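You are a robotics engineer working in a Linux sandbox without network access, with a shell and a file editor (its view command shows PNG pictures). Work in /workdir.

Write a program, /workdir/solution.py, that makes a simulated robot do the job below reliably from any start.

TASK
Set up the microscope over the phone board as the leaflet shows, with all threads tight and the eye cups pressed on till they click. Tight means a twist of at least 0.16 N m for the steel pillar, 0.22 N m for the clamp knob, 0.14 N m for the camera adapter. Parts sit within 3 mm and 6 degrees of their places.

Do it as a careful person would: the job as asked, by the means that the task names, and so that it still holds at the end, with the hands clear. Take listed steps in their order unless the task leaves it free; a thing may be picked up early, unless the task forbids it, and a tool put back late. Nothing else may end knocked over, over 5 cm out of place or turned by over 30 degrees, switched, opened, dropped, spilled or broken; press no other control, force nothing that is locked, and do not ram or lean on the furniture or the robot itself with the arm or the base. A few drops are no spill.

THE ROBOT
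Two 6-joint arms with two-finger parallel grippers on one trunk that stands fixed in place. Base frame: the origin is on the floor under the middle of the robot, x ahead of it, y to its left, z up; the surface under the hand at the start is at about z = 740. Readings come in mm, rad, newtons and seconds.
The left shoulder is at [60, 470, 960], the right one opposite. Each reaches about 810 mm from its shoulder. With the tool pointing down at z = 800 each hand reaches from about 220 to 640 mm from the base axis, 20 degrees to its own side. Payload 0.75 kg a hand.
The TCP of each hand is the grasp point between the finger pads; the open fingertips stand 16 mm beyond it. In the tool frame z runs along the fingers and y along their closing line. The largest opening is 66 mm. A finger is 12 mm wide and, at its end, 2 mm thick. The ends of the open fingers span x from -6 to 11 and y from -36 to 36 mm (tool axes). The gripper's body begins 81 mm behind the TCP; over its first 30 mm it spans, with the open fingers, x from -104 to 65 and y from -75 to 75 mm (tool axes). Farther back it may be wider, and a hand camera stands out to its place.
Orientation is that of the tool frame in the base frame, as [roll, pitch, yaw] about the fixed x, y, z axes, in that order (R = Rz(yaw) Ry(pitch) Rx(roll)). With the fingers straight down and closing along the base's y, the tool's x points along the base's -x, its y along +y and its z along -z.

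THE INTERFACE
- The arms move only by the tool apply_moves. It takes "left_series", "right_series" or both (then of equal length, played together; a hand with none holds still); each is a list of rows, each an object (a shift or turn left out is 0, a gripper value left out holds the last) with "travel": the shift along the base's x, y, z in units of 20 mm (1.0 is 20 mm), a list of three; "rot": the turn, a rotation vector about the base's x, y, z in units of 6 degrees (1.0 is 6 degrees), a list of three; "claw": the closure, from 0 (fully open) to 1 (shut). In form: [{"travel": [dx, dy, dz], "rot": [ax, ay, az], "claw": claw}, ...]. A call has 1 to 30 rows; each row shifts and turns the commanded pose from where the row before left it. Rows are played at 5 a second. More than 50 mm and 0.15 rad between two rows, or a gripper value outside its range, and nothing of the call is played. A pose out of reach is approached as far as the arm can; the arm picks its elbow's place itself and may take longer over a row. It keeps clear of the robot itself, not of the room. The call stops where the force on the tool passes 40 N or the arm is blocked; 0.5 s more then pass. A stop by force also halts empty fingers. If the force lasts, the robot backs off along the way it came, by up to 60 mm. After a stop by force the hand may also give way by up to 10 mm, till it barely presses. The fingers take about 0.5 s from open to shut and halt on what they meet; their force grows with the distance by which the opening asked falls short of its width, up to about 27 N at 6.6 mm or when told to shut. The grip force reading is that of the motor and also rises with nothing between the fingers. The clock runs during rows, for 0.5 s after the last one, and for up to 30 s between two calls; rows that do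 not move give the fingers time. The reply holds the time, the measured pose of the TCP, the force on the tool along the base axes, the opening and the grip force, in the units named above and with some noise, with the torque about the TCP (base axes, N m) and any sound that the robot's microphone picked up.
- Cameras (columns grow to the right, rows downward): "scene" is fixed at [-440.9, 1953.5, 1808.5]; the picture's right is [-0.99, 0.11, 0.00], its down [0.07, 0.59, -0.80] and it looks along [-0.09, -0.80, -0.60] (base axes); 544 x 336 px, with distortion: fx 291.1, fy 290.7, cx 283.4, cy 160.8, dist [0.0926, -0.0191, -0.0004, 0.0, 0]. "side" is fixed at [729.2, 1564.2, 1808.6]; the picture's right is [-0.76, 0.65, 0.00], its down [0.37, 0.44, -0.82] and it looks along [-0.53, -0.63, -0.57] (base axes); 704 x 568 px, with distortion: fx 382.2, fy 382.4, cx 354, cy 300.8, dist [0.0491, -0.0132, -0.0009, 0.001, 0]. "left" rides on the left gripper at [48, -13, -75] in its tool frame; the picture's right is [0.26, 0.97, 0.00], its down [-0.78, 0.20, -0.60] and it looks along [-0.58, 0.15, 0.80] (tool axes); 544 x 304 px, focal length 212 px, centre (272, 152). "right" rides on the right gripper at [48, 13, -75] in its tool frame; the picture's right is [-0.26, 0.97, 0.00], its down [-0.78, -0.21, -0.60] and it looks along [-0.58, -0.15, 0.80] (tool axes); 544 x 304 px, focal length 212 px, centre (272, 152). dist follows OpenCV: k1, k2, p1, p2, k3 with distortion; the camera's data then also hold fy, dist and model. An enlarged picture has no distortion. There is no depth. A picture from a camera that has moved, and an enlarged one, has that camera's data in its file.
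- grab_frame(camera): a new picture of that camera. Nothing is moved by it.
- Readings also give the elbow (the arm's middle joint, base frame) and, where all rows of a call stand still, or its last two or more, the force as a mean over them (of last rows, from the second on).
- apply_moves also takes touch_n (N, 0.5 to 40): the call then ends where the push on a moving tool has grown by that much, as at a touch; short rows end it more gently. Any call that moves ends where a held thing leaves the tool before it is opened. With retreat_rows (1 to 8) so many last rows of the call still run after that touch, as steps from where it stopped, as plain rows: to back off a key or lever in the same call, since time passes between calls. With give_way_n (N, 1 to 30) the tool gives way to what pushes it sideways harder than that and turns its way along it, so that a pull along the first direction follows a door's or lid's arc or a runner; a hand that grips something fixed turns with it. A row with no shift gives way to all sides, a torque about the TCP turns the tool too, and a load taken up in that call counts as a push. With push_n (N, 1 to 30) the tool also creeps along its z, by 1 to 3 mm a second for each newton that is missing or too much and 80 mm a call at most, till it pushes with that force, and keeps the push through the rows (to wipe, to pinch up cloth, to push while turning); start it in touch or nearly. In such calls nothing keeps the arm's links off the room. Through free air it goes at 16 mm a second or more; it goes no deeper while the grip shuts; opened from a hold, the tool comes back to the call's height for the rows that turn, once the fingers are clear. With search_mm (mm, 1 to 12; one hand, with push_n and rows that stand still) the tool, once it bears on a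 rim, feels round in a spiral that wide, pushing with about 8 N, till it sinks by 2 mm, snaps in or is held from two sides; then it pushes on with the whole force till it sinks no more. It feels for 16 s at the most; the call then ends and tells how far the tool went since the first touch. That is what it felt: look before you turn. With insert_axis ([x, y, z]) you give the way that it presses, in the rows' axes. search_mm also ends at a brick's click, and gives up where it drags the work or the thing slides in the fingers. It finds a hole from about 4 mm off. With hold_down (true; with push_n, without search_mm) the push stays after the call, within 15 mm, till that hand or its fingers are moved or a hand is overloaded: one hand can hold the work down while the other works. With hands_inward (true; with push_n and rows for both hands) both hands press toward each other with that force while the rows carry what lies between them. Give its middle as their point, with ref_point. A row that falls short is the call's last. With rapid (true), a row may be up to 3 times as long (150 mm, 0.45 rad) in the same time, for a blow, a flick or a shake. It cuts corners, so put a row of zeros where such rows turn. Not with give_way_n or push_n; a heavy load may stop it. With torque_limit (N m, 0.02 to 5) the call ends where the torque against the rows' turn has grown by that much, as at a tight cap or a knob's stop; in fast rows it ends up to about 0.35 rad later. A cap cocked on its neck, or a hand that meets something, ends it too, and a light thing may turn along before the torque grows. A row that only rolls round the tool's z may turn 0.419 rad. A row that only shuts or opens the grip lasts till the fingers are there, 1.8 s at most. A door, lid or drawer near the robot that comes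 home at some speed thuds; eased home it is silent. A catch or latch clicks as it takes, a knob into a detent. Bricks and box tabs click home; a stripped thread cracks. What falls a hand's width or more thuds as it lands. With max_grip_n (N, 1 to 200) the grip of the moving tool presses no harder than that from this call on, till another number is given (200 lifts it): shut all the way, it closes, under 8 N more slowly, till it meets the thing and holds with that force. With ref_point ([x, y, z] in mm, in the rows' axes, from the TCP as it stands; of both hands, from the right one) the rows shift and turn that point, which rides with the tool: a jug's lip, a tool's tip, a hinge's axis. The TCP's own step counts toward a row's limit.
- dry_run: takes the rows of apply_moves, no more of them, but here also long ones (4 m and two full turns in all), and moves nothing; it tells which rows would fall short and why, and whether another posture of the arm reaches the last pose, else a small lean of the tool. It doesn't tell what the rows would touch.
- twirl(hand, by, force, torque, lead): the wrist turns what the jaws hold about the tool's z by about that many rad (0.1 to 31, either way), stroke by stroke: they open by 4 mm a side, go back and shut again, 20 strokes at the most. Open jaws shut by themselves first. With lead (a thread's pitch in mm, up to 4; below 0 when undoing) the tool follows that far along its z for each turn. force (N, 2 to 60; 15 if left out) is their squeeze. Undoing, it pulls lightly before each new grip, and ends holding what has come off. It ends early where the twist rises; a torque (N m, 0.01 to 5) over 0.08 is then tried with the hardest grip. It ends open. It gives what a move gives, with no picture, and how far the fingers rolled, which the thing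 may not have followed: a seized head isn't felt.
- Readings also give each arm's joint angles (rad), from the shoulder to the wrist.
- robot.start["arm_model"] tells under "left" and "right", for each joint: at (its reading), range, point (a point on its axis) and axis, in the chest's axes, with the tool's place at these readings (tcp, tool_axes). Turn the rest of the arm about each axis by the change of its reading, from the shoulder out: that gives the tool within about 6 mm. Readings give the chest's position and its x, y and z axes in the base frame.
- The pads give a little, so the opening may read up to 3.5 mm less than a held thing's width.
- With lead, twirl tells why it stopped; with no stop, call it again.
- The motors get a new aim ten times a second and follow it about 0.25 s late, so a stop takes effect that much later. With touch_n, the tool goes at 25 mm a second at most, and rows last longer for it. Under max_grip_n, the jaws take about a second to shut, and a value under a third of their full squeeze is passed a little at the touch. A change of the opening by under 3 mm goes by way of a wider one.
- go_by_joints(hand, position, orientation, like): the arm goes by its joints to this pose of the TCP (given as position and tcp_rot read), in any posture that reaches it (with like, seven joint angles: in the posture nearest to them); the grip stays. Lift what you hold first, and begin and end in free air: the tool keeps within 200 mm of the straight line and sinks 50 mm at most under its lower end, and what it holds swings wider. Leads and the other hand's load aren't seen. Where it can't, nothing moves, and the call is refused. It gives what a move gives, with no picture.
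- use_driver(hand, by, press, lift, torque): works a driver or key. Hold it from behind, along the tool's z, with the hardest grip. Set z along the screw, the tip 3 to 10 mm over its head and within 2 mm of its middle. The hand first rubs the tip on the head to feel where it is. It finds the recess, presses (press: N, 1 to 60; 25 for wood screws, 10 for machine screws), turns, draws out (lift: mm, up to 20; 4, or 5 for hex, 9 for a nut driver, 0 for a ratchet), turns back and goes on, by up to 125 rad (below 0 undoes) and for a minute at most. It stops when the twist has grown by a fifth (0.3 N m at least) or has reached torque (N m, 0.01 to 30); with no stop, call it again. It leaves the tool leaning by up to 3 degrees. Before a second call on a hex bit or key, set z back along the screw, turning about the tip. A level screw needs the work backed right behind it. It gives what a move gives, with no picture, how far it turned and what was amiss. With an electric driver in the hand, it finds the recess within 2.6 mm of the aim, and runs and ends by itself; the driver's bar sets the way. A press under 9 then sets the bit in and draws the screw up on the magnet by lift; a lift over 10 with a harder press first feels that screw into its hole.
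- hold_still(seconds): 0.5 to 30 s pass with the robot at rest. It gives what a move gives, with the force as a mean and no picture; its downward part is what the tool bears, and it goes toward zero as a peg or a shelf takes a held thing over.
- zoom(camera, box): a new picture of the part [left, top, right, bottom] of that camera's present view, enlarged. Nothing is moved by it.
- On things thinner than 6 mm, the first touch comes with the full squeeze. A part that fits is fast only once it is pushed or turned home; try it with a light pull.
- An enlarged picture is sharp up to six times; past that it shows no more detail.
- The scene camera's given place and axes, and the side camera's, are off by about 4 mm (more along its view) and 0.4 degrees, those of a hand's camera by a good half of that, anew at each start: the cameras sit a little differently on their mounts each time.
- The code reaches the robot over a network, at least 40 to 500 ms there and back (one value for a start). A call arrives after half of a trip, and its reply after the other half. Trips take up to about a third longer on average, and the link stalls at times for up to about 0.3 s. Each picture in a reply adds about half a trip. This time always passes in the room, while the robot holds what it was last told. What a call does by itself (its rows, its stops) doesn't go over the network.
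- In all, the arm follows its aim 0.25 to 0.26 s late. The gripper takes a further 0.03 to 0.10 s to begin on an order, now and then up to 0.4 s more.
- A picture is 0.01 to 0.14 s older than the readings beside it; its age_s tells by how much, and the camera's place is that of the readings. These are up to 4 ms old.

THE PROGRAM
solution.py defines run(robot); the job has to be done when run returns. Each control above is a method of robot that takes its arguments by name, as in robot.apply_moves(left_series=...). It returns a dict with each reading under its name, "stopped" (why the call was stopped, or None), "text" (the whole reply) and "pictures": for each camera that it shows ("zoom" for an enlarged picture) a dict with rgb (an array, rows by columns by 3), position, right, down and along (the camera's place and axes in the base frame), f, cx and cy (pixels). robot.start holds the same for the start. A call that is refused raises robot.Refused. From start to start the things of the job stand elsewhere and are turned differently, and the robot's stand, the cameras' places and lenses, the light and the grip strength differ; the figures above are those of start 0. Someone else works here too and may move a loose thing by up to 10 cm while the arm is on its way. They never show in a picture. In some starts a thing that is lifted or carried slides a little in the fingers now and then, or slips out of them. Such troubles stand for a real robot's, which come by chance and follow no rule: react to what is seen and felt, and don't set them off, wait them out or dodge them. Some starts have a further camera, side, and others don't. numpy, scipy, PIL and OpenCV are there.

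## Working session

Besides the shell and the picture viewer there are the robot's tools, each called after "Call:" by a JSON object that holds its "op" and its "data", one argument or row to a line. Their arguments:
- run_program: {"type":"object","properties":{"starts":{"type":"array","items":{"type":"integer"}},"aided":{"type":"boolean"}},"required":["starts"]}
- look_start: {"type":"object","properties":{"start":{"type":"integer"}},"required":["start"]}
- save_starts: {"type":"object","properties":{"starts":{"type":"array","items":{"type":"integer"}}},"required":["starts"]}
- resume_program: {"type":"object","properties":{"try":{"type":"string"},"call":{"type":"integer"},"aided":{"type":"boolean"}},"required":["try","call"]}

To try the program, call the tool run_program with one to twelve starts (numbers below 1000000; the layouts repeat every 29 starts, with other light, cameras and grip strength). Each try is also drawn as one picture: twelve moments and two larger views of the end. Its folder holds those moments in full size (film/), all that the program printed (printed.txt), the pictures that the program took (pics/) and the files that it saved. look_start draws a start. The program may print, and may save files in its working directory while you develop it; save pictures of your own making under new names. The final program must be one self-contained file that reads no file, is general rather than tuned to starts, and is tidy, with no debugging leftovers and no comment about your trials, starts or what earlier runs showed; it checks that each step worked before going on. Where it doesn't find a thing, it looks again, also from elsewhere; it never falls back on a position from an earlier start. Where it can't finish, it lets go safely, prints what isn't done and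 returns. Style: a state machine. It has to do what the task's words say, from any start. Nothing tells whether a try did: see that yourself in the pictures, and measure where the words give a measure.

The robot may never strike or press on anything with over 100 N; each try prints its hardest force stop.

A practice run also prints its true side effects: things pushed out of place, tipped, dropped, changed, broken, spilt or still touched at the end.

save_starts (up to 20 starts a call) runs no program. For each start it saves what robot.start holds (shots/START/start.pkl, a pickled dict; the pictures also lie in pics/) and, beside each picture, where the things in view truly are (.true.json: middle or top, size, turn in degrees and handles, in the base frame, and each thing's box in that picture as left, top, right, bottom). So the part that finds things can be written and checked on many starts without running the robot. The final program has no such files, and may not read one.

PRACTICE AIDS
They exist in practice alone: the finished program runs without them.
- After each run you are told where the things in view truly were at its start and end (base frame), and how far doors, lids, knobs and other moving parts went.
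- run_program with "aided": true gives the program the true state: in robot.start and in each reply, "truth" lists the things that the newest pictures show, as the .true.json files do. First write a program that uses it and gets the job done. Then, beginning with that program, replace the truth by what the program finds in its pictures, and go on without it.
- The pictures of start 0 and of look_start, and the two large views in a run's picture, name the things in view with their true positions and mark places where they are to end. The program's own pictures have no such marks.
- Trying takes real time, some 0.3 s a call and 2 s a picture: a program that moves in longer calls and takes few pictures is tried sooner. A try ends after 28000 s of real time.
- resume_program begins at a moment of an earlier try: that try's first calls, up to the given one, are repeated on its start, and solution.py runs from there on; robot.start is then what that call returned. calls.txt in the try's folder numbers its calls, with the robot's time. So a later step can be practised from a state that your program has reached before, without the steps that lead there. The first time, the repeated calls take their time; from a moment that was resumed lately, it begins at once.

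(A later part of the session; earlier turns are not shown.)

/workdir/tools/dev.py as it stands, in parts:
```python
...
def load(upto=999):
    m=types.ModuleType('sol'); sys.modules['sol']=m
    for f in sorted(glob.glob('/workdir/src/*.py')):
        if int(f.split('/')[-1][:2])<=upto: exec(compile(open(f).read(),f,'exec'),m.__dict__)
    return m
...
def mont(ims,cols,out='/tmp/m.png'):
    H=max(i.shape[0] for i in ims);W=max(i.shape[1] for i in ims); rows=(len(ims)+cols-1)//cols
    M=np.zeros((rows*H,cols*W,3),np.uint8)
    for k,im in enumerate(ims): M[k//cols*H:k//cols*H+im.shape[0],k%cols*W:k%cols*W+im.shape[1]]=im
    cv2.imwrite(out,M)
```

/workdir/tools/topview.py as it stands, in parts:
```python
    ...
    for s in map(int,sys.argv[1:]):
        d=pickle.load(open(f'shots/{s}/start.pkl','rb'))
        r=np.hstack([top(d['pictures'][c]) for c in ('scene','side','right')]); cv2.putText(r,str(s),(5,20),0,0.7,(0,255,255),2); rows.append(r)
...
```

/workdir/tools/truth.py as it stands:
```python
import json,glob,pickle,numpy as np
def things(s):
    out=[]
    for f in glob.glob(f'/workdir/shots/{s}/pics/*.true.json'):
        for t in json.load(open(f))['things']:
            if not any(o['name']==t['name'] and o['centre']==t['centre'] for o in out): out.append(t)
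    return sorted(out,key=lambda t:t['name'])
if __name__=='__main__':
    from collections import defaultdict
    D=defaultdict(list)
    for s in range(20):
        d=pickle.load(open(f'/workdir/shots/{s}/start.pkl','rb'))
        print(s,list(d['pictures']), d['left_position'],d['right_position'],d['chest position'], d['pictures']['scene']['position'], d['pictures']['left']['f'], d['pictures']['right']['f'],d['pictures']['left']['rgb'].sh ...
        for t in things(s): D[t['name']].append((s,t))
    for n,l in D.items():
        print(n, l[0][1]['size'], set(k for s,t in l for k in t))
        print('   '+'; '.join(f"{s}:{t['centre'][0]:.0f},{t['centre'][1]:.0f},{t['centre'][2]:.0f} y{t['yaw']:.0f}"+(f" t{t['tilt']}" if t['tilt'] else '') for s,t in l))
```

View /workdir/start0/pics/000_side.png

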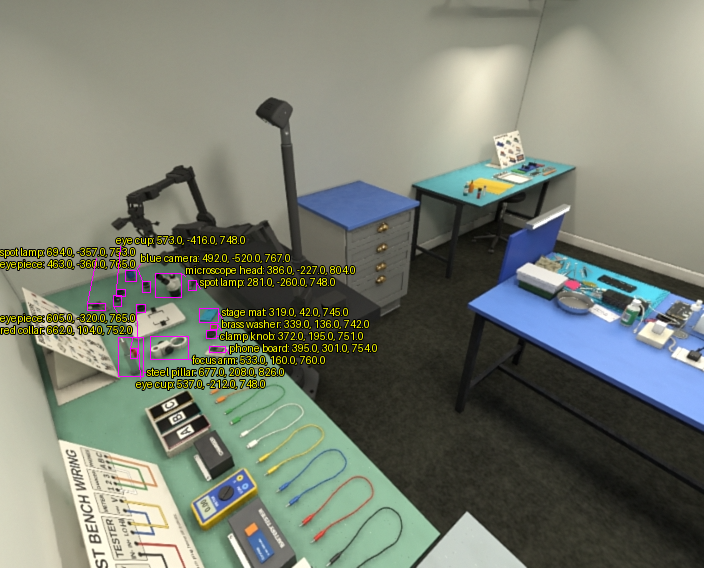

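View /workdir/start0/pics/000_right.png

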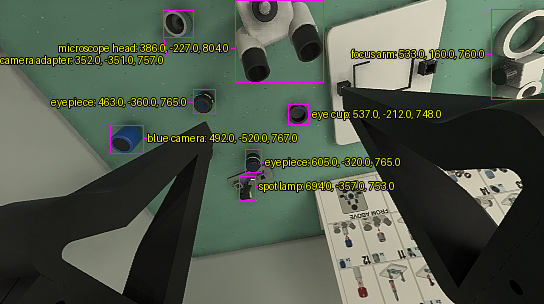

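```bash
cd /workdir; python tools/truth.py | cut -c1-700; cat runs/013_start0/printed.txt | head -30; ls runs/013_start0 runs/012_start15; cat solution.py | tail -40
```

```text
0 ['scene', 'right', 'left', 'side'] [341.6, 88.0, 993.4] [408.8, -243.8, 1029.0] [-0.1, 0.1, 959.9] [-440.9 1953.5 1808.5] 211.6 211.6 (304, 544, 3)
1 ['scene', 'right', 'left', 'side'] [282.6, 64.0, 1074.6] [368.9, -354.7, 1063.0] [0.0, 0.0, 960.0] [ 765.9  -97.7 2265.5] 211.6 211.6 (304, 544, 3)
2 ['scene', 'right', 'left', 'side'] [274.7, 91.2, 1069.8] [357.9, -215.2, 995.8] [-0.0, -0.1, 960.0] [ 807.5  442.  2334. ] 211.6 211.6 (304, 544, 3)
3 ['scene', 'right', 'left', 'side'] [393.1, 222.8, 974.8] [332.5, -117.7, 1021.7] [0.1, 0.0, 960.1] [ 408.3 2111.7 1985.4] 211.6 211.6 (304, 544, 3)
4 ['scene', 'right', 'left', 'side'] [340.5, 93.4, 973.5] [302.5, -184.5, 1082.3] [-0.0, 0.2, 960.1] [ 822.9 -160.8 2237.7] 211.6 211.6 (304, 544, 3)
5 ['scene', 'right', 'left', 'side'] [350.8, 25.4, 949.9] [414.5, -295.5, 1035.6] [0.0, 0.2, 960.1] [-589.4 2253.8 1979.4] 211.6 211.6 (304, 544, 3)
6 ['scene', 'right', 'left', 'side'] [335.5, 111.5, 1018.9] [433.3, -334.6, 980.3] [0.2, -0.0, 959.9] [ 769.2 2234.8 2226. ] 211.6 211.6 (304, 544, 3)
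7 ['scene', 'right', 'left', 'side'] [346.4, 64.6, 974.2] [371.0, -190.6, 1004.1] [0.1, -0.0, 960.0] [-283.2 1639.  2217.2] 211.6 211.6 (304, 544, 3)
8 ['scene', 'right', 'left', 'side'] [339.7, 98.0, 985.2] [411.5, -279.7, 1026.5] [0.1, -0.1, 960.1] [ 686.5  839.  2317.1] 211.6 211.6 (304, 544, 3)
9 ['scene', 'right', 'left', 'side'] [343.1, 82.6, 1003.5] [381.2, -261.1, 1021.9] [0.1, -0.0, 960.1] [-753.5 2073.8 2184.5] 211.6 211.6 (304, 544, 3)
10 ['scene', 'right', 'left', 'side'] [372.7, 189.2, 1022.2] [330.1, -122.7, 980.6] [-0.1, 0.1, 959.9] [ 303.  2520.6 2144.1] 211.6 211.6 (304, 544, 3)
11 ['scene', 'right', 'left', 'side'] [349.5, 48.2, 977.3] [354.0, -222.3, 1073.4] [0.0, -0.1, 960.0] [ 712.5 1432.6 1922.3] 211.6 211.6 (304, 544, 3)
12 ['scene', 'right', 'left', 'side'] [348.0, 59.9, 1010.1] [357.5, -215.9, 1047.8] [0.0, -0.0, 959.9] [-818.9 2180.5 2008. ] 211.6 211.6 (304, 544, 3)
13 ['scene', 'right', 'left', 'side'] [373.1, 187.6, 1018.0] [330.6, -123.2, 1004.7] [0.2, 0.1, 959.8] [ 746.8 2157.9 1471.3] 211.6 211.6 (304, 544, 3)
14 ['scene', 'right', 'left', 'side'] [287.2, 32.5, 1074.6] [375.5, -329.9, 999.0] [0.1, 0.0, 959.9] [ 766.6 -115.6 2277.7] 211.6 211.6 (304, 544, 3)
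15 ['scene', 'right', 'left', 'side'] [330.7, 126.3, 1045.1] [376.7, -178.8, 997.6] [-0.0, -0.1, 960.0] [ 686.1 1397.2 1984.2] 211.6 211.6 (304, 544, 3)
16 ['scene', 'right', 'left', 'side'] [349.4, 50.9, 1011.1] [312.0, -165.8, 1081.6] [-0.1, -0.0, 960.0] [-135.5   -7.  1493.4] 211.6 211.6 (304, 544, 3)
17 ['scene', 'right', 'left', 'side'] [319.2, 153.0, 1051.4] [330.0, -123.2, 980.7] [-0.1, 0.1, 959.9] [ 748.3 1055.9 2190.9] 211.6 211.6 (304, 544, 3)
18 ['scene', 'right', 'left', 'side'] [348.4, 55.6, 1012.5] [414.8, -401.4, 974.9] [0.1, 0.2, 960.0] [ 774.7 1445.4 1781.9] 211.6 211.6 (304, 544, 3)
19 ['scene', 'right', 'left', 'side'] [339.1, 100.7, 1041.5] [425.4, -306.7, 999.8] [0.1, 0.0, 960.0] [ 215.7 2073.9 2149.5] 211.6 211.6 (304, 544, 3)
blue camera [38.0, 38.0, 54.0] {'tilt', 'yaw', 'centre', 'box', 'foot_top_z', 'size', 'name'}
   0:492,-520,767 y-161; 1:435,-348,767 y66; 2:361,-343,767 y-112; 3:394,-269,767 y-99; 4:667,-469,767 y-96; 5:646,-375,767 y-161; 6:307,-497,767 y180; 7:500,-425,767 y-69; 8:506,-589,767 y14; 9:338,-263,767 y-22; 10:241,-194,767 y-169; 11:467,-217,767 y-146; 12:381,-489,767 y-100; 13:463,-419,767 y-148; 14:301,-387,767 y144; 15:483,-419,767 y-36; 16:420,-521,767 y-105; 17:304,-290,767 y-167; 18:246,-403,767 y-84; 19:395,-387,767 y115
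brass washer [32.0, 30.0, 5.0] {'tilt', 'yaw', 'centre', 'box', 'foot_top_z', 'size', 'name'}
   0:339,136,742 y10; 1:307,52,742 y-41; 2:480,-283,742 y161; 3:675,-191,742 y-155; 4:344,273,742 y18; 5:462,306,742 y62; 6:369,-218,742 y42; 7:330,191,742 y171; 9:216,25,742 y-156; 10:618,-63,742 y-88; 11:631,123,742 y110; 12:450,70,742 y17; 13:292,324,742 y-131; 14:576,116,742 y-130; 15:638,59,742 y103; 16:274,-30,742 y-99; 17:370,-222,742 y69; 18:246,216,742 y1
camera adapter [30.0, 29.0, 34.0] {'tilt', 'yaw', 'centre', 'box', 'foot_top_z', 'size', 'name'}
   0:352,-351,757 y141; 1:625,-376,757 y-175; 2:463,-491,757 y67; 3:466,-223,757 y6; 4:496,-495,757 y-144; 5:451,-420,757 y58; 6:316,-150,757 y-22; 7:403,-302,757 y40; 8:407,-245,757 y-57; 9:407,-432,757 y68; 10:255,-60,757 y139; 11:510,-485,757 y44; 12:412,-267,757 y-129; 13:500,-350,757 y64; 14:476,-321,757 y12; 15:477,-216,757 y166; 16:307,-213,757 y-129; 17:445,-417,757 y13; 18:233,-333,757 y97; 19:305,-428,757 y132
clamp knob [40.0, 40.0, 22.0] {'tilt', 'yaw', 'centre', 'box', 'foot_top_z', 'size', 'name'}
   0:372,195,751 y15; 1:282,-43,751 y76; 2:632,379,751 y57; 3:355,336,751 y81; 4:550,362,751 y-27; 5:461,86,751 y-100; 6:410,122,751 y-77; 7:421,77,751 y33; 8:364,135,751 y4; 9:493,181,751 y-163; 10:523,407,751 y78; 11:283,89,751 y167; 12:623,149,751 y64; 13:445,382,751 y57; 14:497,100,751 y-24; 15:556,363,751 y129; 16:361,73,751 y2; 17:587,384,751 y15; 18:322,338,751 y11; 19:368,176,751 y-170
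eye cup [36.0, 34.0, 16.0] {'tilt', 'yaw', 'centre', 'box', 'foot_top_z', 'size', 'name'}
   0:573,-416,748 y-81; 0:537,-212,748 y-26; 1:244,-230,748 y-53; 1:534,-312,748 y171; 2:693,-391,748 y69; 2:414,-216,748 y-20; 3:442,-437,748 y0; 3:303,5,748 y-85; 4:514,-259,748 y68; 4:361,-372,748 y-153; 5:516,-250,748 y-3; 5:343,-436,748 y85; 6:409,-404,748 y144; 6:321,-333,748 y-78; 7:539,-220,748 y-35; 8:243,-438,748 y148; 8:288,-43,748 y1; 9:282,-177,748 y107; 9:358,-505,748 y-89; 10:658,-320,748 y-22; 10:319,-418,748 y168; 11:297,-403,748 y-45; 11:286,-109,748 y-78; 12:366,-158,748 y-91; 12:343,-102,748 y72; 13:355,-201,748 y-65; 13:425,-224,748 y154; 14:293,-286,748 y36; 14:592,-503,748 y72; 15:367,143,748 y-69; 15:370,-142,748 y169; 16:619,-329,748 y49; 16:409,-217,748 y169; 17:307
eyepiece [30.0, 30.0, 50.0] {'tilt', 'yaw', 'centre', 'box', 'foot_top_z', 'size', 'name'}
   0:463,-360,765 y-115; 0:605,-320,765 y-155; 1:443,-451,765 y-107; 1:518,-251,765 y56; 2:415,-432,765 y-14; 2:302,-70,765 y-54; 3:364,-3,765 y153; 3:523,-511,765 y-171; 4:324,-454,765 y3; 4:322,-254,765 y67; 5:492,-331,765 y-52; 5:683,-112,765 y102; 6:359,-88,765 y-79; 6:514,-586,765 y-126; 7:390,-519,765 y145; 7:681,-416,765 y-145; 8:615,-56,765 y-113; 8:302,-369,765 y-107; 9:247,-284,765 y-82; 9:343,-411,765 y-22; 10:542,-242,765 y-177; 10:247,-363,765 y-96; 11:615,-333,765 y-76; 11:395,-335,765 y86; 12:368,-349,765 y0; 12:371,22,765 y91; 13:289,-12,765 y-113; 13:434,-328,765 y-163; 14:526,-381,765 y36; 14:397,-438,765 y-95; 15:373,-224,765 y42; 15:290,-1,765 y-157; 16:614,-245,765 y134;
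focus arm [70.0, 140.0, 40.0] {'tilt', 'yaw', 'centre', 'box', 'foot_top_z', 'size', 'name'}
   0:533,160,760 y-79; 1:433,202,760 y138; 2:598,213,760 y125; 3:624,142,760 y-62; 4:579,198,760 y-9; 5:630,198,760 y-14; 6:619,110,760 y151; 7:607,194,760 y82; 8:480,251,760 y-68; 9:329,74,760 y161; 10:516,247,760 y101; 11:589,288,760 y-161; 12:493,237,760 y89; 13:556,264,760 y122; 14:524,232,760 y0; 15:536,146,760 y-165; 16:427,251,760 y-50; 17:494,125,760 y80; 18:414,249,760 y84; 19:636,183,760 y-168
microscope head [94.0, 84.0, 128.0] {'tilt', 'yaw', 'centre', 'box', 'foot_top_z', 'size', 'name'}
   0:386,-227,804 y97; 1:285,-430,804 y-155; 2:618,-241,804 y-177; 3:570,-244,804 y90; 4:641,-230,804 y-21; 5:633,-239,804 y-153; 6:474,-293,804 y-168; 7:636,-234,804 y-97; 8:579,-308,804 y83; 9:438,-308,804 y-5; 10:394,-292,804 y85; 11:609,-233,804 y-84; 12:540,-250,804 y-168; 13:619,-254,804 y-23; 14:551,-623,804 y51; 15:586,-235,804 y-172; 16:535,-228,804 y-90; 17:349,-475,804 y-99; 18:556,-285,804 y-60; 19:488,-266,804 y86
phone board [58.0, 26.0, 5.0] {'tilt', 'yaw', 'centre', 'box', 'foot_top_z', 'size', 'name'}
   0:395,301,754 y-53; 1:276,257,754 y-103; 2:374,188,754 y-89; 3:457,281,754 y-74; 4:340,138,754 y-86; 5:364,142,754 y-85; 6:342,217,754 y-61; 7:432,188,754 y-99; 8:319,244,754 y-61; 9:293,270,754 y-72; 10:296,303,754 y-82; 11:330,335,754 y-56; 12:314,289,754 y-87; 13:375,278,754 y-101; 14:280,175,754 y-121; 15:327,248,754 y-89; 16:276,255,754 y-121; 17:346,315,754 y-88; 18:255,132,754 y-79; 19:331,304,754 y-97
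red collar [36.0, 34.0, 25.0] {'tilt', 'yaw', 'centre', 'box', 'foot_top_z', 'size', 'name'}
   0:662,104,752 y-96; 1:627,-41,752 y-75; 2:577,69,752 y41; 3:441,192,752 y-9; 4:477,70,752 y-71; 5:468,152,752 y19; 6:417,58,752 y-172; 7:663,-86,752 y-164; 8:284,44,752 y178; 9:425,175,752 y-176; 10:373,417,752 y0; 11:460,256,752 y-78; 12:569,329,752 y-156; 13:673,-97,752 y99; 14:374,92,752 y10; 15:447,380,752 y69; 16:684,226,752 y-157; 17:353,36,752 y44; 18:535,219,752 y1; 19:332,64,752 y135
spot lamp [31.0, 20.0, 81.0] {'tilt', 'yaw', 'centre', 'box', 'foot_top_z', 'size', 'name'}
   0:694,-357,753 y54 t96; 0:281,-260,748 y-39 t87; 1:576,-490,748 y-18 t87; 1:625,-269,748 y-127 t87; 2:268,-239,748 y-168 t87; 2:601,-482,748 y-91 t87; 3:302,-79,748 y-72 t87; 3:311,-356,748 y-44 t87; 4:699,-376,748 y180 t87; 4:626,-365,748 y-120 t87; 5:297,-373,748 y-80 t87; 5:318,-271,748 y148 t87; 6:494,-413,748 y-158 t87; 6:690,-528,748 y-1 t87; 7:405,-213,748 y5 t87; 7:376,-418,748 y78 t87; 8:408,-324,748 y56 t87; 8:416,-449,748 y-43 t87; 9:709,-436,748 y52 t87; 9:618,-514,748 y91 t87; 10:507,-525,748 y-122 t87; 10:321,-130,748 y-62 t87; 11:313,-216,748 y-154 t87; 11:477,-305,748 y-41 t87; 12:290,-456,748 y29 t87; 12:450,-355,748 y-41 t87; 13:351,-398,748 y-63 t87; 13:504,-497,748 y43
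stage mat [88.0, 56.0, 9.0] {'tilt', 'yaw', 'centre', 'box', 'foot_top_z', 'size', 'name'}
   0:319,42,745 y-136; 1:476,348,745 y-14; 2:412,347,745 y-148; 3:386,94,745 y137; 4:463,407,745 y-106; 5:323,-88,745 y-54; 6:320,12,745 y-89; 7:333,378,745 y-135; 8:283,-178,745 y129; 9:433,326,745 y103; 10:274,171,745 y-1; 11:370,136,745 y-55; 12:352,155,745 y-85; 13:352,154,745 y82; 14:277,-97,745 y-30; 15:340,365,745 y157; 16:269,44,745 y-13; 17:320,155,745 y-99; 18:357,54,745 y114; 19:447,177,745 y-86
steel pillar [40.0, 38.0, 173.0] {'tilt', 'yaw', 'centre', 'box', 'foot_top_z', 'size', 'name'}
   0:677,208,826 y-98; 1:607,152,826 y-114; 2:403,68,826 y153; 3:686,3,826 y-51; 4:607,78,826 y-147; 5:396,338,826 y-99; 6:591,272,826 y-139; 7:586,328,826 y-147; 8:583,14,826 y-142; 9:626,179,826 y104; 10:327,87,826 y127; 11:533,131,826 y89; 12:623,79,826 y-149; 13:428,134,826 y103; 14:521,-12,826 y-163; 15:656,185,826 y30; 16:288,139,826 y-50; 17:640,90,826 y87; 18:279,-91,826 y110; 19:571,412,826 y-33
parts board [80.0, 60.0, 12.0] {'tilt', 'yaw', 'centre', 'box', 'foot_top_z', 'size', 'name'}
   7:432,188,746 y-99; 8:319,244,746 y-61
lamp holder [100.0, 40.0, 18.0] {'tilt', 'yaw', 'centre', 'foot_top_z', 'size', 'name'}
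   19:568,-380,749 y-90
gbj 2.0 0.0 [-6.3  4.5  6.6 -0.   0.8  5.1] [1.1, 0.7, 2.0] [-0.03, 0.02, -0.04]
hold 3.1 0.0 [-5.7  4.6  7.9 -0.7 -0.7  6.3] [1.7, -0.4, 1.5] [-0.07, 0.07, -0.04]
hold 4.7 0.0 [-5.4  4.4  9.8 -1.  -2.3  6.8] [0.7, 0.2, 0.8] [-0.07, 0.07, -0.05]
hold 7.3 0.0 [-5.5  5.5 10.2  1.4 -1.8  2.9] [-0.6, -0.4, 1.1] [-0.03, 0.01, -0.05]
hold 12.0 0.0 [-4.9  6.3 10.7  0.7 -1.2  4. ] [-0.4, -1.1, 0.4] [0.01, 0.0, -0.05]
hold 20.6 0.0 [-4.7  8.  11.3  2.9 -2.5  0.6] [-0.7, -0.8, 0.8] [-0.02, 0.01, 0.0]
up 21.4 4.0 [-4.3  9.3 11.7 12.1  4.9 -3.8] [-1.6, -0.7, 1.5] [0.03, -0.03, 0.0]
up 22.3 8.0 [ 3.6 16.5 10.7 -1.  14.6 14.3] [-0.6, -1.6, 0.6] [0.03, -0.04, -0.01]
up 23.1 12.0 [ 7.2 19.2 13.5  4.4 12.1 11.9] [0.8, 0.5, 1.2] [0.01, -0.06, 0.04]
up 23.9 16.0 [10.6 23.6 18.8  9.6 15.1 19.7] [1.1, 1.2, 1.7] [-0.06, 0.07, 0.0]
up 24.8 20.0 [12.1 29.6 21.4 24.4 28.3 13.8] [-0.2, -0.7, 1.4] [0.03, -0.05, -0.02]
up 25.6 24.0 [17.9 31.4 25.9 23.  28.8 21.9] [0.8, -0.1, 1.3] [-0.03, -0.11, 0.05]
up 26.4 28.0 [21.8 34.3 34.4 22.9 26.3 26.4] [-0.2, -1.8, 0.7] [-0.02, -0.04, 0.07]
up 27.3 32.0 [26.9 38.9 35.6 24.5 30.2 29.7] [-0.3, 0.3, 1.9] [0.01, -0.06, 0.01]
up 28.1 36.0 [30.1 41.  41.1 33.7 35.2 33. ] [-0.1, -0.7, 1.5] [-0.03, 0.03, 0.01]
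up 29.0 40.0 [34.6 46.3 43.9 32.9 44.8 38.4] [0.3, -0.1, 0.3] [0.0, -0.07, 0.08]
up 29.8 44.0 [37.8 50.4 47.7 46.3 44.1 38.1] [0.2, -0.3, 1.1] [0.03, -0.05, 0.01]
up 30.6 48.0 [44.1 52.6 57.2 47.4 40.9 43.9] [0.5, 0.1, 1.8] [-0.03, -0.03, 0.04]
hold 31.8 48.0 [44.7 53.6 56.5 47.1 42.6 44.8] [0.6, 0.1, 1.4] [0.0, -0.05, 0.04]
hold 33.4 48.0 [44.5 53.  58.3 47.3 41.4 44.3] [0.5, -0.2, 1.6] [-0.03, -0.03, 0.04]
hold 36.0 48.0 [45.2 53.9 59.2 46.9 40.6 45.4] [0.2, 0.3, 0.7] [-0.01, -0.05, 0.05]
hold 40.6 48.0 [44.8 54.  61.9 49.6 39.7 42.7] [0.3, -0.7, 1.6] [-0.01, -0.05, 0.05]
hold 49.2 48.0 [46.  55.9 62.5 49.  40.2 44.4] [-0.2, -0.1, 0.8] [-0.02, -0.03, 0.03]
down 50.1 44.0 [47.3 56.4 61.1 46.2 45.1 48.4] [-2.3, -2.2, -0.5] [0.06, -0.01, -0.03]
down 50.9 40.0 [44.1 56.6 59.9 41.3 41.5 46.6] [-2.9, -1.5, -0.5] [0.03, 0.02, -0.07]
down 51.8 36.0 [41.1 56.3 50.7 34.6 38.7 41.2] [-1.2, 0.2, -1.9] [-0.07, 0.07, -0.02]
down 52.6 32.0 [37.5 57.3 49.  31.9 34.9 33.8] [-1.0, 0.5, -2.0] [0.09, -0.05, -0.07]
down 53.4 28.0 [33.1 56.4 45.3 24.1 35.  31.9] [-0.2, -0.9, -2.2] [-0.02, 0.09, -0.03]
down 54.3 24.0 [26.8 55.9 39.1 28.9 33.  18.5] [-0.3, 1.3, -2.3] [-0.05, 0.09, -0.04]
down 55.1 20.0 [24.6 48.4 38.3 23.2 24.5 18.3] [0.6, 0.5, -2.1] [-0.03, 0.05, -0.03]
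runs/012_start15:
calls.txt
film
film.png
log.pkl
pics
printed.txt
solution.py

runs/013_start0:
calls.txt
film
film.png
pics
printed.txt
solution.py
        return s.play(h,qs+[q]*hold,claw,**kw)
def lookpose(h,target,az,tilt,roll,D,pix=(272,85)):
    R=toolR(az,tilt,roll); C=cam0(h); ray=unit([(pix[0]-272)/211.6,(pix[1]-152)/211.6,1])
    return TT(R,np.array(target)-R@(C[:3,3]+C[:3,:3]@ray*D))
def gbj(b,h,q):
    T=fk(h,q); like=np.insert(q*SG[h],2,0)
    b.qc[h]=q
    r=b.call('go_by_joints',hand=h,position=[float(x) for x in T[:3,3]],orientation=[float(x) for x in Rot.from_matrix(T[:3,:3]).as_euler('xyz')],like=[float(x) for x in like])
    return r
def zoomat(b,h,p,k):
    C=readT(b.last,h)@cam0(h); x=inv(C)@np.r_[p,1]; cx,cy=272+211.6*x[0]/x[2],152+211.6*x[1]/x[2]
    return zoompx(b,h,cx,cy,k)
def zoompx(b,h,cx,cy,k):
    w,hh=272/k,152/k
    cx=np.clip(cx,w,544-w); cy=np.clip(cy,hh,304-hh)
    return b.call('zoom',camera=h,box=[float(cx-w),float(cy-hh),float(cx+w),float(cy+hh)])
GP=np.array([[0,36,16],[0,-36,16],[25,60,-40],[-25,60,-40],[25,-60,-40],[-25,-60,-40],[25,75,-95],[-25,75,-95],[25,-75,-95],[-25,-75,-95],[-104,21,-95],[-104,-21,-95],[-104,21,-135],[-104,-21,-135],[65,13,-75],[30,0,-200],[-30,0,-200],[0,30,-200],[0,-30,-200]],float)
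def safe(h,q,zmin=830,tall=()):
    if not ok(q): return False
    T=fk(h,q); P=GP@T[:3,:3].T+T[:3,3]
    if P[:,2].min()<zmin or P[:,0].max()>690 or P[:,0].min()<200 or P[:,1].min()<-520: return False
    for c,r,z in tall:
        if np.any((np.hypot(*(P[:,:2]-c[:2]).T)<r)&(P[:,2]<z)): return False
    return True
def safepath(h,q0,q1,**k): return all(safe(h,q0+(q1-q0)*t,**k) for t in np.linspace(0.05,1,20))
def run(robot):
    b=B(robot); h='right'
    q0=ik(h,TT(toolR(40,35),[470,-130,930]))[0]
    gbj(b,h,q0)
    def show(tag): print(tag, round(b.last['time_s'],1), ((b.qc[h]-q0)*1000).round(1)[0], ((b.q(h)-q0)*1000).round(1), b.last[h+'_wrist_force'], b.last[h+'_moment'])
    show('gbj')
    for t in (0.5,1,2,4,8): b.call('hold_still',seconds=t); show('hold')
    for k in range(1,13): b.play(h,[q0+0.004*k]); show('up')
    for t in (0.5,1,2,4,8): b.call('hold_still',seconds=t); show('hold')
    for k in range(11,-3,-1): b.play(h,[q0+0.004*k]); show('down')
    for t in (0.5,1,2,4): b.call('hold_still',seconds=t); show('hold')
    for n in (1,3,10,25):
      for sg in (1,-1):
        qa=b.qc[h]; b.play(h,[qa+sg*0.045*(i+1)/n for i in range(n)]); show('ramp%d'%n); b.call('hold_still',seconds=0.5); show('hold')
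    b.save()
```

```bash
cd /workdir; python - <<'E'
import sys; sys.path.insert(0,'tools')
from dev import *
ims=[]
for s in range(20):
    d=pickle.load(open(f'shots/{s}/start.pkl','rb'))
    for h in ('right',):
        im=d['pictures'][h]['rgb'][::-1,::-1,::-1].copy(); im=cv2.resize(im,None,fx=0.7,fy=0.7,interpolation=cv2.INTER_AREA); cv2.putText(im,str(s),(3,14),0,0.5,(0,255,255),1); ims.append(im)
mont(ims,4)
print(d.keys()); print(d['pictures']['right'].keys())
L=pickle.load(open('runs/012_start15/log.pkl','rb'))
for n,kw,r,qc in L[:4]: print(n,[ (k if k=='pictures' else (k,v)) for k,v in r.items()] if n!='x' else '')
E
```

```text
dict_keys(['stopped', 'text', 'time_s', 'left_position', 'left_tcp_rot', 'left_wrist_force', 'left_moment', 'left_grip_width', 'left_grip_force', 'left_joint angles', 'left_elbow', 'right_position', 'right_tcp_rot', 'right_wrist_force', 'right_moment', 'right_grip_width', 'right_grip_force', 'right_joint angles', 'right_elbow', 'chest position', 'chest axes', 'pictures', 'arm_model'])
dict_keys(['position', 'right', 'down', 'along', 'f', 'cx', 'cy', 'age_s', 'rgb'])
start [('stopped', None), ('text', 'time_s: 0.0\nleft_position: [330.7, 126.3, 1045.1]\nleft_tcp_rot: [3.124, -0.012, 3.138]\nleft_wrist_force: [-0.5, 0.0, -0.2]\nleft_moment: [0.03, 0.0, 0.0]\nleft_grip_width: 66.1\nleft_grip_force: 0.0\nleft_joint angles: [0.904, 0.286, 0.0, 1.237, 0.0, 1.639, 0.899]\nleft_elbow: [149.3, 355.8, 1231.0]\nright_position: [376.7, -178.8, 997.6]\nright_tcp_rot: [-3.128, -0.015, -3.138]\nright_wrist_force: [0.4, 0.5, -0.5]\nright_moment: [-0.01, 0.01, -0.05]\nright_grip_width: 65.9\nright_grip_force: 0.1\nright_joint angles: [0.744, 0.269, 0.0, 1.424, 0.002, 1.471, 0.738]\nright_elbow: [157.8, -375.6, 1235.6]\nchest position: [-0.0, -0.1, 960.0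]\nchest axes: [[1.0, -0.0002, 0.0], [0.0002, 1.0, 0.0], [0.0, 0.0, 1.0]]'), ('time_s', 0.0), ('left_position', [330.7, 126.3, 1045.1]), ('left_tcp_rot', [3.124, -0.012, 3.138]), ('left_wrist_force', [-0.5, 0.0, -0.2]), ('left_moment', [0.03, 0.0, 0.0]), ('left_grip_width', 66.1), ('left_grip_force', 0.0), ('left_joint angles', [0.904, 0.286, 0.0, 1.237, 0.0, 1.639, 0.899]), ('left_elbow', [149.3, 355.8, 1231.0]), ('right_position', [376.7, -178.8, 997.6]), ('right_tcp_rot', [-3.128, -0.015, -3.138]), ('right_wrist_force', [0.4, 0.5, -0.5]), ('right_moment', [-0.01, 0.01, -0.05]), ('right_grip_width', 65.9), ('right_grip_force', 0.1), ('right_joint angles', [0.744, 0.269, 0.0, 1.424, 0.002, 1.471, 0.738]), ('right_elbow', [157.8, -375.6, 1235.6]), ('chest position', [-0.0, -0.1, 960.0]), ('chest axes', [[1.0, -0.0002, 0.0], [0.0002, 1.0, 0.0], [0.0, 0.0, 1.0]]), ('truth', [{'name': 'stage mat', 'centre': [340.0, 365.0, 745.0], 'size': [88.0, 56.0, 9.0], 'yaw': 157.0, 'tilt': 0, 'foot_top_z': [740.0, 749.0]}, {'name': 'phone board', 'centre': [327.0, 248.0, 754.0], 'size': [58.0, 26.0, 5.0], 'yaw': -89.0, 'tilt': 0, 'foot_top_z': [752.0, 757.0]}, {'name': 'red collar', 'centre': [447.0, 380.0, 752.0], 'size': [36.0, 34.0, 25.0], 'yaw': 69.0, 'tilt': 0, 'foot_top_z': [740.0, 765.0]}, {'name': 'focus arm', 'centre': [536.0, 146.0, 760.0], 'size': [70.0, 140.0, 40.0], 'yaw': -165.0, 'tilt': 0, 'foot_top_z': [740.0, 780.0]}, {'name': 'brass washer', 'centre': [638.0, 59.0, 742.0], 'size': [32.0, 30.0, 5.0], 'yaw': 103.0, 'tilt': 0, 'foot_top_z': [740.0, 745.0]}, {'name': 'microscope head', 'centre': [586.0, -235.0, 804.0], 'size': [94.0, 84.0, 128.0], 'yaw': -172.0, 'tilt': 0, 'foot_top_z': [740.0, 868.0]}, {'name': 'eyepiece', 'centre': [373.0, -224.0, 765.0], 'size': [30.0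, 30.0, 50.0], 'yaw': 42.0, 'tilt': 0, 'foot_top_z': [740.0, 790.0]}, {'name': 'eyepiece', 'centre': [290.0, -1.0, 765.0], 'size': [30.0, 30.0, 50.0], 'yaw': -157.0, 'tilt': 0, 'foot_top_z': [740.0, 790.0]}, {'name': 'blue camera', 'centre': [483.0, -419.0, 767.0], 'size': [38.0, 38.0, 54.0], 'yaw': -36.0, 'tilt': 0, 'foot_top_z': [740.0, 794.0]}, {'name': 'spot lamp', 'centre': [460.0, -525.0, 748.0], 'size': [31.0, 20.0, 81.0], 'yaw': -167.0, 'tilt': 87, 'foot_top_z': [735.0, 761.0]}, {'name': 'spot lamp', 'centre': [603.0, -339.0, 748.0], 'size': [31.0, 20.0, 81.0], 'yaw': 0.0, 'tilt': 87, 'foot_top_z': [735.0, 761.0]}, {'name': 'steel pillar', 'centre': [656.0, 185.0, 826.0], 'size': [40.0, 38.0, 173.0], 'yaw': 30.0, 'tilt': 0, 'foot_top_z': [740.0, 913.0]}, {'name': 'clamp knob', 'centre': [556.0, 363.0, 751.0], 'size': [40.0, 40.0, 22.0], 'yaw': 129.0, 'tilt': 0, 'foot_top_z': [740.0, 762.0]}, {'name': 'eye cup', 'centre': [367.0, 143.0, 748.0], 'size': [36.0, 34.0, 16.0], 'yaw': -69.0, 'tilt': 0, 'foot_top_z': [740.0, 756.0]}, {'name': 'eye cup', 'centre': [370.0, -142.0, 748.0], 'size': [36.0, 34.0, 16.0], 'yaw': 169.0, 'tilt': 0, 'foot_top_z': [740.0, 756.0]}, {'name': 'camera adapter', 'centre': [477.0, -216.0, 757.0], 'size': [30.0, 29.0, 34.0], 'yaw': 166.0, 'tilt': 0, 'foot_top_z': [740.0, 774.0]}]), 'pictures', ('arm_model', {'left': {'at': [0.90338, 0.28693, 0.0, 1.23744, 0.00035, 1.63904, 0.89867], 'range': [[-3.05433, 3.05433], [-1.81514, 1.22173], [0.0, 0.0], [0.03491, 3.10669], [-3.05433, 3.05433], [-1.8326, 2.19911], [-3.05433, 3.05433]], 'point': [[60.0, 470.0, -48.0], [60.0, 470.0, 0.0], [60.0, 470.0, 0.0], [147.9, 358.5, 270.9], [271.6, 201.6, 280.2], [333.4, 123.1, 284.8], [332.0, 124.9, 180.1]], 'axis': [[0.0, 0.0, -1.0], [0.7854, 0.619, 0.0], [0.0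, 0.0, 0.0], [0.7854, 0.619, 0.0], [-0.6183, 0.7846, -0.0465], [0.7854, 0.619, -0.0003], [0.0137, -0.0168, 0.9998]], 'slides': [False, False, False, False, False, False, False], 'tcp': [330.7, 126.5, 85.1], 'tool_axes': [[-0.9999, 0.0038, 0.013], [0.0041, 0.9999, 0.0168], [-0.0129, 0.0168, -0.9998]]}, 'right': {'at': [0.74316, 0.26791, 0.0, 1.42419, 0.00122, 1.47149, 0.7381], 'range': [[-3.05433, 3.05433], [-1.81514, 1.22173], [0.0, 0.0], [0.03491, 3.10669], [-3.05433, 3.05433], [-1.8326, 2.19911], [-3.05433, 3.05433]], 'point': [[60.0, -470.0, -48.1], [60.0, -470.0, 0.0], [60.0, -470.0, 0.0], [160.8, -377.4, 273.5], [306.9, -243.1, 249.3], [380.0, -175.9, 237.2], [378.2, -177.4, 132.5]], 'axis': [[0.0, 0.0, 1.0], [-0.6767, 0.7363, 0.0], [0.0, 0.0, 0.0], [-0.6767, 0.7363, 0.0], [0.7309, 0.6717, -0.1209], [-0.6766, 0.7364, 0.0011], [-0.0169, -0.014, -0.9998]], 'slides': [False, False, False, False, False, False, False], 'tcp': [376.7, -178.7, 37.6], 'tool_axes': [[-0.9999, -0.0042, 0.0162], [-0.0044, 0.9999, -0.0139], [-0.0161, -0.014, -0.9998]]}})]
go_by_joints [('stopped', None), ('text', 'time_s: 1.6\nleft_position: [301.4, 398.4, 1075.9]\nleft_tcp_rot: [3.133, -0.014, 3.141]\nleft_wrist_force: [3.6, -2.0, 1.5]\nleft_moment: [0.07, 0.03, 0.05]\nleft_grip_width: 66.1\nleft_grip_force: 0.1\nleft_joint angles: [0.291, -0.344, 0.0, 1.871, -0.003, 1.63, 0.29]\nleft_elbow: [16.6, 485.8, 1262.6]\nright_position: [376.8, -178.2, 997.3]\nright_tcp_rot: [-3.129, -0.016, -3.138]\nright_wrist_force: [1.1, 0.7, 0.1]\nright_moment: [-0.03, 0.02, 0.0]\nright_grip_width: 65.9\nright_grip_force: 0.0\nright_joint angles: [0.744, 0.267, 0.0, 1.424, 0.002, 1.47, 0.738]\nright_elbow: [157.8, -375.6, 1235.6]\nchest position: [-0.0, -0.1, 960.0]\nchest axes: [[1.0, 0.0001, 0.0], [-0.0001, 1.0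, 0.0], [0.0, 0.0, 1.0]]'), ('time_s', 1.6), ('left_position', [301.4, 398.4, 1075.9]), ('left_tcp_rot', [3.133, -0.014, 3.141]), ('left_wrist_force', [3.6, -2.0, 1.5]), ('left_moment', [0.07, 0.03, 0.05]), ('left_grip_width', 66.1), ('left_grip_force', 0.1), ('left_joint angles', [0.291, -0.344, 0.0, 1.871, -0.003, 1.63, 0.29]), ('left_elbow', [16.6, 485.8, 1262.6]), ('right_position', [376.8, -178.2, 997.3]), ('right_tcp_rot', [-3.129, -0.016, -3.138]), ('right_wrist_force', [1.1, 0.7, 0.1]), ('right_moment', [-0.03, 0.02, 0.0]), ('right_grip_width', 65.9), ('right_grip_force', 0.0), ('right_joint angles', [0.744, 0.267, 0.0, 1.424, 0.002, 1.47, 0.738]), ('right_elbow', [157.8, -375.6, 1235.6]), ('chest position', [-0.0, -0.1, 960.0]), ('chest axes', [[1.0, 0.0001, 0.0], [-0.0001, 1.0, 0.0], [0.0, 0.0, 1.0]]), ('truth', [{'name': 'stage mat', 'centre': [340.0, 365.0, 745.0], 'size': [88.0, 56.0, 9.0], 'yaw': 157.0, 'tilt': 0, 'foot_top_z': [740.0, 749.0]}, {'name': 'phone board', 'centre': [327.0, 248.0, 754.0], 'size': [58.0, 26.0, 5.0], 'yaw': -89.0, 'tilt': 0, 'foot_top_z': [752.0, 757.0]}, {'name': 'red collar', 'centre': [447.0, 380.0, 752.0], 'size': [36.0, 34.0, 25.0], 'yaw': 69.0, 'tilt': 0, 'foot_top_z': [740.0, 765.0]}, {'name': 'focus arm', 'centre': [536.0, 146.0, 760.0], 'size': [70.0, 140.0, 40.0], 'yaw': -165.0, 'tilt': 0, 'foot_top_z': [740.0, 780.0]}, {'name': 'brass washer', 'centre': [638.0, 59.0, 742.0], 'size': [32.0, 30.0, 5.0], 'yaw': 103.0, 'tilt': 0, 'foot_top_z': [740.0, 745.0]}, {'name': 'microscope head', 'centre': [586.0, -235.0, 804.0], 'size': [94.0, 84.0, 128.0], 'yaw': -172.0, 'tilt': 0, 'foot_top_z': [740.0, 868.0]}, {'name': 'eyepiece', 'centre': [373.0, -224.0, 765.0], 'size': [30.0, 30.0, 50.0], 'yaw': 42.0, 'tilt': 0, 'foot_top_z':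 [740.0, 790.0]}, {'name': 'eyepiece', 'centre': [290.0, -1.0, 765.0], 'size': [30.0, 30.0, 50.0], 'yaw': -157.0, 'tilt': 0, 'foot_top_z': [740.0, 790.0]}, {'name': 'blue camera', 'centre': [483.0, -419.0, 767.0], 'size': [38.0, 38.0, 54.0], 'yaw': -36.0, 'tilt': 0, 'foot_top_z': [740.0, 794.0]}, {'name': 'spot lamp', 'centre': [460.0, -525.0, 748.0], 'size': [31.0, 20.0, 81.0], 'yaw': -167.0, 'tilt': 87, 'foot_top_z': [735.0, 761.0]}, {'name': 'spot lamp', 'centre': [603.0, -339.0, 748.0], 'size': [31.0, 20.0, 81.0], 'yaw': 0.0, 'tilt': 87, 'foot_top_z': [735.0, 761.0]}, {'name': 'steel pillar', 'centre': [656.0, 185.0, 826.0], 'size': [40.0, 38.0, 173.0], 'yaw': 30.0, 'tilt': 0, 'foot_top_z': [740.0, 913.0]}, {'name': 'clamp knob', 'centre': [556.0, 363.0, 751.0], 'size': [40.0, 40.0, 22.0], 'yaw': 129.0, 'tilt': 0, 'foot_top_z': [740.0, 762.0]}, {'name': 'eye cup', 'centre': [367.0, 143.0, 748.0], 'size': [36.0, 34.0, 16.0], 'yaw': -69.0, 'tilt': 0, 'foot_top_z': [740.0, 756.0]}, {'name': 'eye cup', 'centre': [370.0, -142.0, 748.0], 'size': [36.0, 34.0, 16.0], 'yaw': 169.0, 'tilt': 0, 'foot_top_z': [740.0, 756.0]}, {'name': 'camera adapter', 'centre': [477.0, -216.0, 757.0], 'size': [30.0, 29.0, 34.0], 'yaw': 166.0, 'tilt': 0, 'foot_top_z': [740.0, 774.0]}]), 'pictures']
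go_by_joints [('stopped', None), ('text', 'time_s: 2.6\nleft_position: [300.7, 398.7, 1075.4]\nleft_tcp_rot: [3.133, -0.016, 3.141]\nleft_wrist_force: [2.6, -1.5, 2.0]\nleft_moment: [0.09, 0.05, 0.07]\nleft_grip_width: 66.1\nleft_grip_force: 0.0\nleft_joint angles: [0.291, -0.344, 0.0, 1.873, -0.003, 1.63, 0.29]\nleft_elbow: [19.7, 482.2, 1261.8]\nright_position: [398.8, -199.6, 996.3]\nright_tcp_rot: [-3.138, -0.007, -3.141]\nright_wrist_force: [-0.3, 0.2, 2.1]\nright_moment: [-0.02, 0.03, -0.08]\nright_grip_width: 65.9\nright_grip_force: 0.2\nright_joint angles: [0.672, 0.271, 0.0, 1.426, 0.003, 1.454, 0.67]\nright_elbow: [166.0, -383.4, 1230.4]\nchest position: [-0.0, -0.1, 960.0]\nchest axes: [[1.0, 0.0, 0.0], [0.0, 1.0, 0.0], [0.0, 0.0, 1.0]]'), ('time_s', 2.6), ('left_position', [300.7, 398.7, 1075.4]), ('left_tcp_rot', [3.133, -0.016, 3.141]), ('left_wrist_force', [2.6, -1.5, 2.0]), ('left_moment', [0.09, 0.05, 0.07]), ('left_grip_width', 66.1), ('left_grip_force', 0.0), ('left_joint angles', [0.291, -0.344, 0.0, 1.873, -0.003, 1.63, 0.29]), ('left_elbow', [19.7, 482.2, 1261.8]), ('right_position', [398.8, -199.6, 996.3]), ('right_tcp_rot', [-3.138, -0.007, -3.141]), ('right_wrist_force', [-0.3, 0.2, 2.1]), ('right_moment', [-0.02, 0.03, -0.08]), ('right_grip_width', 65.9), ('right_grip_force', 0.2), ('right_joint angles', [0.672, 0.271, 0.0, 1.426, 0.003, 1.454, 0.67]), ('right_elbow', [166.0, -383.4, 1230.4]), ('chest position', [-0.0, -0.1, 960.0]), ('chest axes', [[1.0, 0.0, 0.0], [0.0, 1.0, 0.0], [0.0, 0.0, 1.0]]), ('truth', [{'name': 'stage mat', 'centre': [340.0, 365.0, 745.0], 'size': [88.0, 56.0, 9.0], 'yaw': 157.0, 'tilt': 0, 'foot_top_z': [740.0, 749.0]}, {'name': 'phone board', 'centre': [327.0, 248.0, 754.0], 'size': [58.0, 26.0, 5.0], 'yaw': -89.0, 'tilt':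 0, 'foot_top_z': [752.0, 757.0]}, {'name': 'red collar', 'centre': [447.0, 380.0, 752.0], 'size': [36.0, 34.0, 25.0], 'yaw': 69.0, 'tilt': 0, 'foot_top_z': [740.0, 765.0]}, {'name': 'focus arm', 'centre': [536.0, 146.0, 760.0], 'size': [70.0, 140.0, 40.0], 'yaw': -165.0, 'tilt': 0, 'foot_top_z': [740.0, 780.0]}, {'name': 'brass washer', 'centre': [638.0, 59.0, 742.0], 'size': [32.0, 30.0, 5.0], 'yaw': 103.0, 'tilt': 0, 'foot_top_z': [740.0, 745.0]}, {'name': 'microscope head', 'centre': [586.0, -235.0, 804.0], 'size': [94.0, 84.0, 128.0], 'yaw': -172.0, 'tilt': 0, 'foot_top_z': [740.0, 868.0]}, {'name': 'eyepiece', 'centre': [373.0, -224.0, 765.0], 'size': [30.0, 30.0, 50.0], 'yaw': 42.0, 'tilt': 0, 'foot_top_z': [740.0, 790.0]}, {'name': 'eyepiece', 'centre': [290.0, -1.0, 765.0], 'size': [30.0, 30.0, 50.0], 'yaw': -157.0, 'tilt': 0, 'foot_top_z': [740.0, 790.0]}, {'name': 'blue camera', 'centre': [483.0, -419.0, 767.0], 'size': [38.0, 38.0, 54.0], 'yaw': -36.0, 'tilt': 0, 'foot_top_z': [740.0, 794.0]}, {'name': 'spot lamp', 'centre': [460.0, -525.0, 748.0], 'size': [31.0, 20.0, 81.0], 'yaw': -167.0, 'tilt': 87, 'foot_top_z': [735.0, 761.0]}, {'name': 'spot lamp', 'centre': [603.0, -339.0, 748.0], 'size': [31.0, 20.0, 81.0], 'yaw': 0.0, 'tilt': 87, 'foot_top_z': [735.0, 761.0]}, {'name': 'steel pillar', 'centre': [656.0, 185.0, 826.0], 'size': [40.0, 38.0, 173.0], 'yaw': 30.0, 'tilt': 0, 'foot_top_z': [740.0, 913.0]}, {'name': 'clamp knob', 'centre': [556.0, 363.0, 751.0], 'size': [40.0, 40.0, 22.0], 'yaw': 129.0, 'tilt': 0, 'foot_top_z': [740.0, 762.0]}, {'name': 'eye cup', 'centre': [367.0, 143.0, 748.0], 'size': [36.0, 34.0, 16.0], 'yaw': -69.0, 'tilt': 0, 'foot_top_z': [740.0, 756.0]}, {'name': 'eye cup', 'centre': [370.0, -142.0, 748.0], 'size': [36.0, 34.0, 16.0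], 'yaw': 169.0, 'tilt': 0, 'foot_top_z': [740.0, 756.0]}, {'name': 'camera adapter', 'centre': [477.0, -216.0, 757.0], 'size': [30.0, 29.0, 34.0], 'yaw': 166.0, 'tilt': 0, 'foot_top_z': [740.0, 774.0]}]), 'pictures']
apply_moves [('stopped', None), ('text', "time_s: 4.9\nleft_position: [300.5, 398.8, 1075.3]\nleft_tcp_rot: [3.133, -0.016, 3.141]\nleft_wrist_force: [2.2, -1.3, 1.2]\nleft_mean force: [2.46, -1.76, 1.53]\nleft_moment: [0.03, 0.04, 0.05]\nleft_grip_width: 66.1\nleft_grip_force: 0.1\nleft_joint angles: [0.291, -0.346, 0.0, 1.874, -0.003, 1.63, 0.29]\nleft_elbow: [19.7, 482.2, 1261.8]\nright_position: [385.3, -48.2, 888.4]\nright_tcp_rot: [-3.116, 0.521, 3.061]\nright_wrist_force: [-2.7, -4.6, 0.7]\nright_mean force: [-2.27, -4.2, 0.19]\nright_moment: [-0.04, 0.04, -0.01]\nright_grip_width: 65.9\nright_grip_force: 0.0\nright_joint angles: [1.089, 0.579, 0.0, 1.391, -0.567, 1.054, 1.433]\nright_elbow: [160.5, -278.4, 1179.3]\nright joints allow a turn about the tool's z of: [1.571, -4.363]\nchest position: [-0.0, -0.1, 960.0]\nchest axes: [[1.0, 0.0, 0.0], [0.0, 1.0, 0.0], [0.0, 0.0, 1.0]]"), ('time_s', 4.9), ('left_position', [300.5, 398.8, 1075.3]), ('left_tcp_rot', [3.133, -0.016, 3.141]), ('left_wrist_force', [2.2, -1.3, 1.2]), ('left_mean force', [2.46, -1.76, 1.53]), ('left_moment', [0.03, 0.04, 0.05]), ('left_grip_width', 66.1), ('left_grip_force', 0.1), ('left_joint angles', [0.291, -0.346, 0.0, 1.874, -0.003, 1.63, 0.29]), ('left_elbow', [19.7, 482.2, 1261.8]), ('right_position', [385.3, -48.2, 888.4]), ('right_tcp_rot', [-3.116, 0.521, 3.061]), ('right_wrist_force', [-2.7, -4.6, 0.7]), ('right_mean force', [-2.27, -4.2, 0.19]), ('right_moment', [-0.04, 0.04, -0.01]), ('right_grip_width', 65.9), ('right_grip_force', 0.0), ('right_joint angles', [1.089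, 0.579, 0.0, 1.391, -0.567, 1.054, 1.433]), ('right_elbow', [160.5, -278.4, 1179.3]), ("right joints allow a turn about the tool's z of", [1.571, -4.363]), ('chest position', [-0.0, -0.1, 960.0]), ('chest axes', [[1.0, 0.0, 0.0], [0.0, 1.0, 0.0], [0.0, 0.0, 1.0]]), ('truth', [{'name': 'stage mat', 'centre': [340.0, 365.0, 745.0], 'size': [88.0, 56.0, 9.0], 'yaw': 157.0, 'tilt': 0, 'foot_top_z': [740.0, 749.0]}, {'name': 'phone board', 'centre': [327.0, 248.0, 754.0], 'size': [58.0, 26.0, 5.0], 'yaw': -89.0, 'tilt': 0, 'foot_top_z': [752.0, 757.0]}, {'name': 'red collar', 'centre': [447.0, 380.0, 752.0], 'size': [36.0, 34.0, 25.0], 'yaw': 69.0, 'tilt': 0, 'foot_top_z': [740.0, 765.0]}, {'name': 'focus arm', 'centre': [536.0, 146.0, 760.0], 'size': [70.0, 140.0, 40.0], 'yaw': -165.0, 'tilt': 0, 'foot_top_z': [740.0, 780.0]}, {'name': 'brass washer', 'centre': [638.0, 59.0, 742.0], 'size': [32.0, 30.0, 5.0], 'yaw': 103.0, 'tilt': 0, 'foot_top_z': [740.0, 745.0]}, {'name': 'microscope head', 'centre': [586.0, -235.0, 804.0], 'size': [94.0, 84.0, 128.0], 'yaw': -172.0, 'tilt': 0, 'foot_top_z': [740.0, 868.0]}, {'name': 'eyepiece', 'centre': [373.0, -224.0, 765.0], 'size': [30.0, 30.0, 50.0], 'yaw': 42.0, 'tilt': 0, 'foot_top_z': [740.0, 790.0]}, {'name': 'eyepiece', 'centre': [290.0, -1.0, 765.0], 'size': [30.0, 30.0, 50.0], 'yaw': -157.0, 'tilt': 0, 'foot_top_z': [740.0, 790.0]}, {'name': 'blue camera', 'centre': [483.0, -419.0, 767.0], 'size': [38.0, 38.0, 54.0], 'yaw': -36.0, 'tilt': 0, 'foot_top_z': [740.0, 794.0]}, {'name': 'spot lamp', 'centre': [460.0, -525.0, 748.0], 'size': [31.0, 20.0, 81.0], 'yaw': -167.0, 'tilt': 87, 'foot_top_z': [735.0, 761.0]}, {'name': 'spot lamp', 'centre': [603.0, -339.0, 748.0], 'size': [31.0, 20.0, 81.0], 'yaw': 0.0, 'tilt': 87, 'foot_top_z':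 [735.0, 761.0]}, {'name': 'steel pillar', 'centre': [656.0, 185.0, 826.0], 'size': [40.0, 38.0, 173.0], 'yaw': 30.0, 'tilt': 0, 'foot_top_z': [740.0, 913.0]}, {'name': 'clamp knob', 'centre': [556.0, 363.0, 751.0], 'size': [40.0, 40.0, 22.0], 'yaw': 129.0, 'tilt': 0, 'foot_top_z': [740.0, 762.0]}, {'name': 'eye cup', 'centre': [367.0, 143.0, 748.0], 'size': [36.0, 34.0, 16.0], 'yaw': -69.0, 'tilt': 0, 'foot_top_z': [740.0, 756.0]}, {'name': 'eye cup', 'centre': [370.0, -142.0, 748.0], 'size': [36.0, 34.0, 16.0], 'yaw': 169.0, 'tilt': 0, 'foot_top_z': [740.0, 756.0]}, {'name': 'camera adapter', 'centre': [477.0, -216.0, 757.0], 'size': [30.0, 29.0, 34.0], 'yaw': 166.0, 'tilt': 0, 'foot_top_z': [740.0, 774.0]}]), 'pictures']
```

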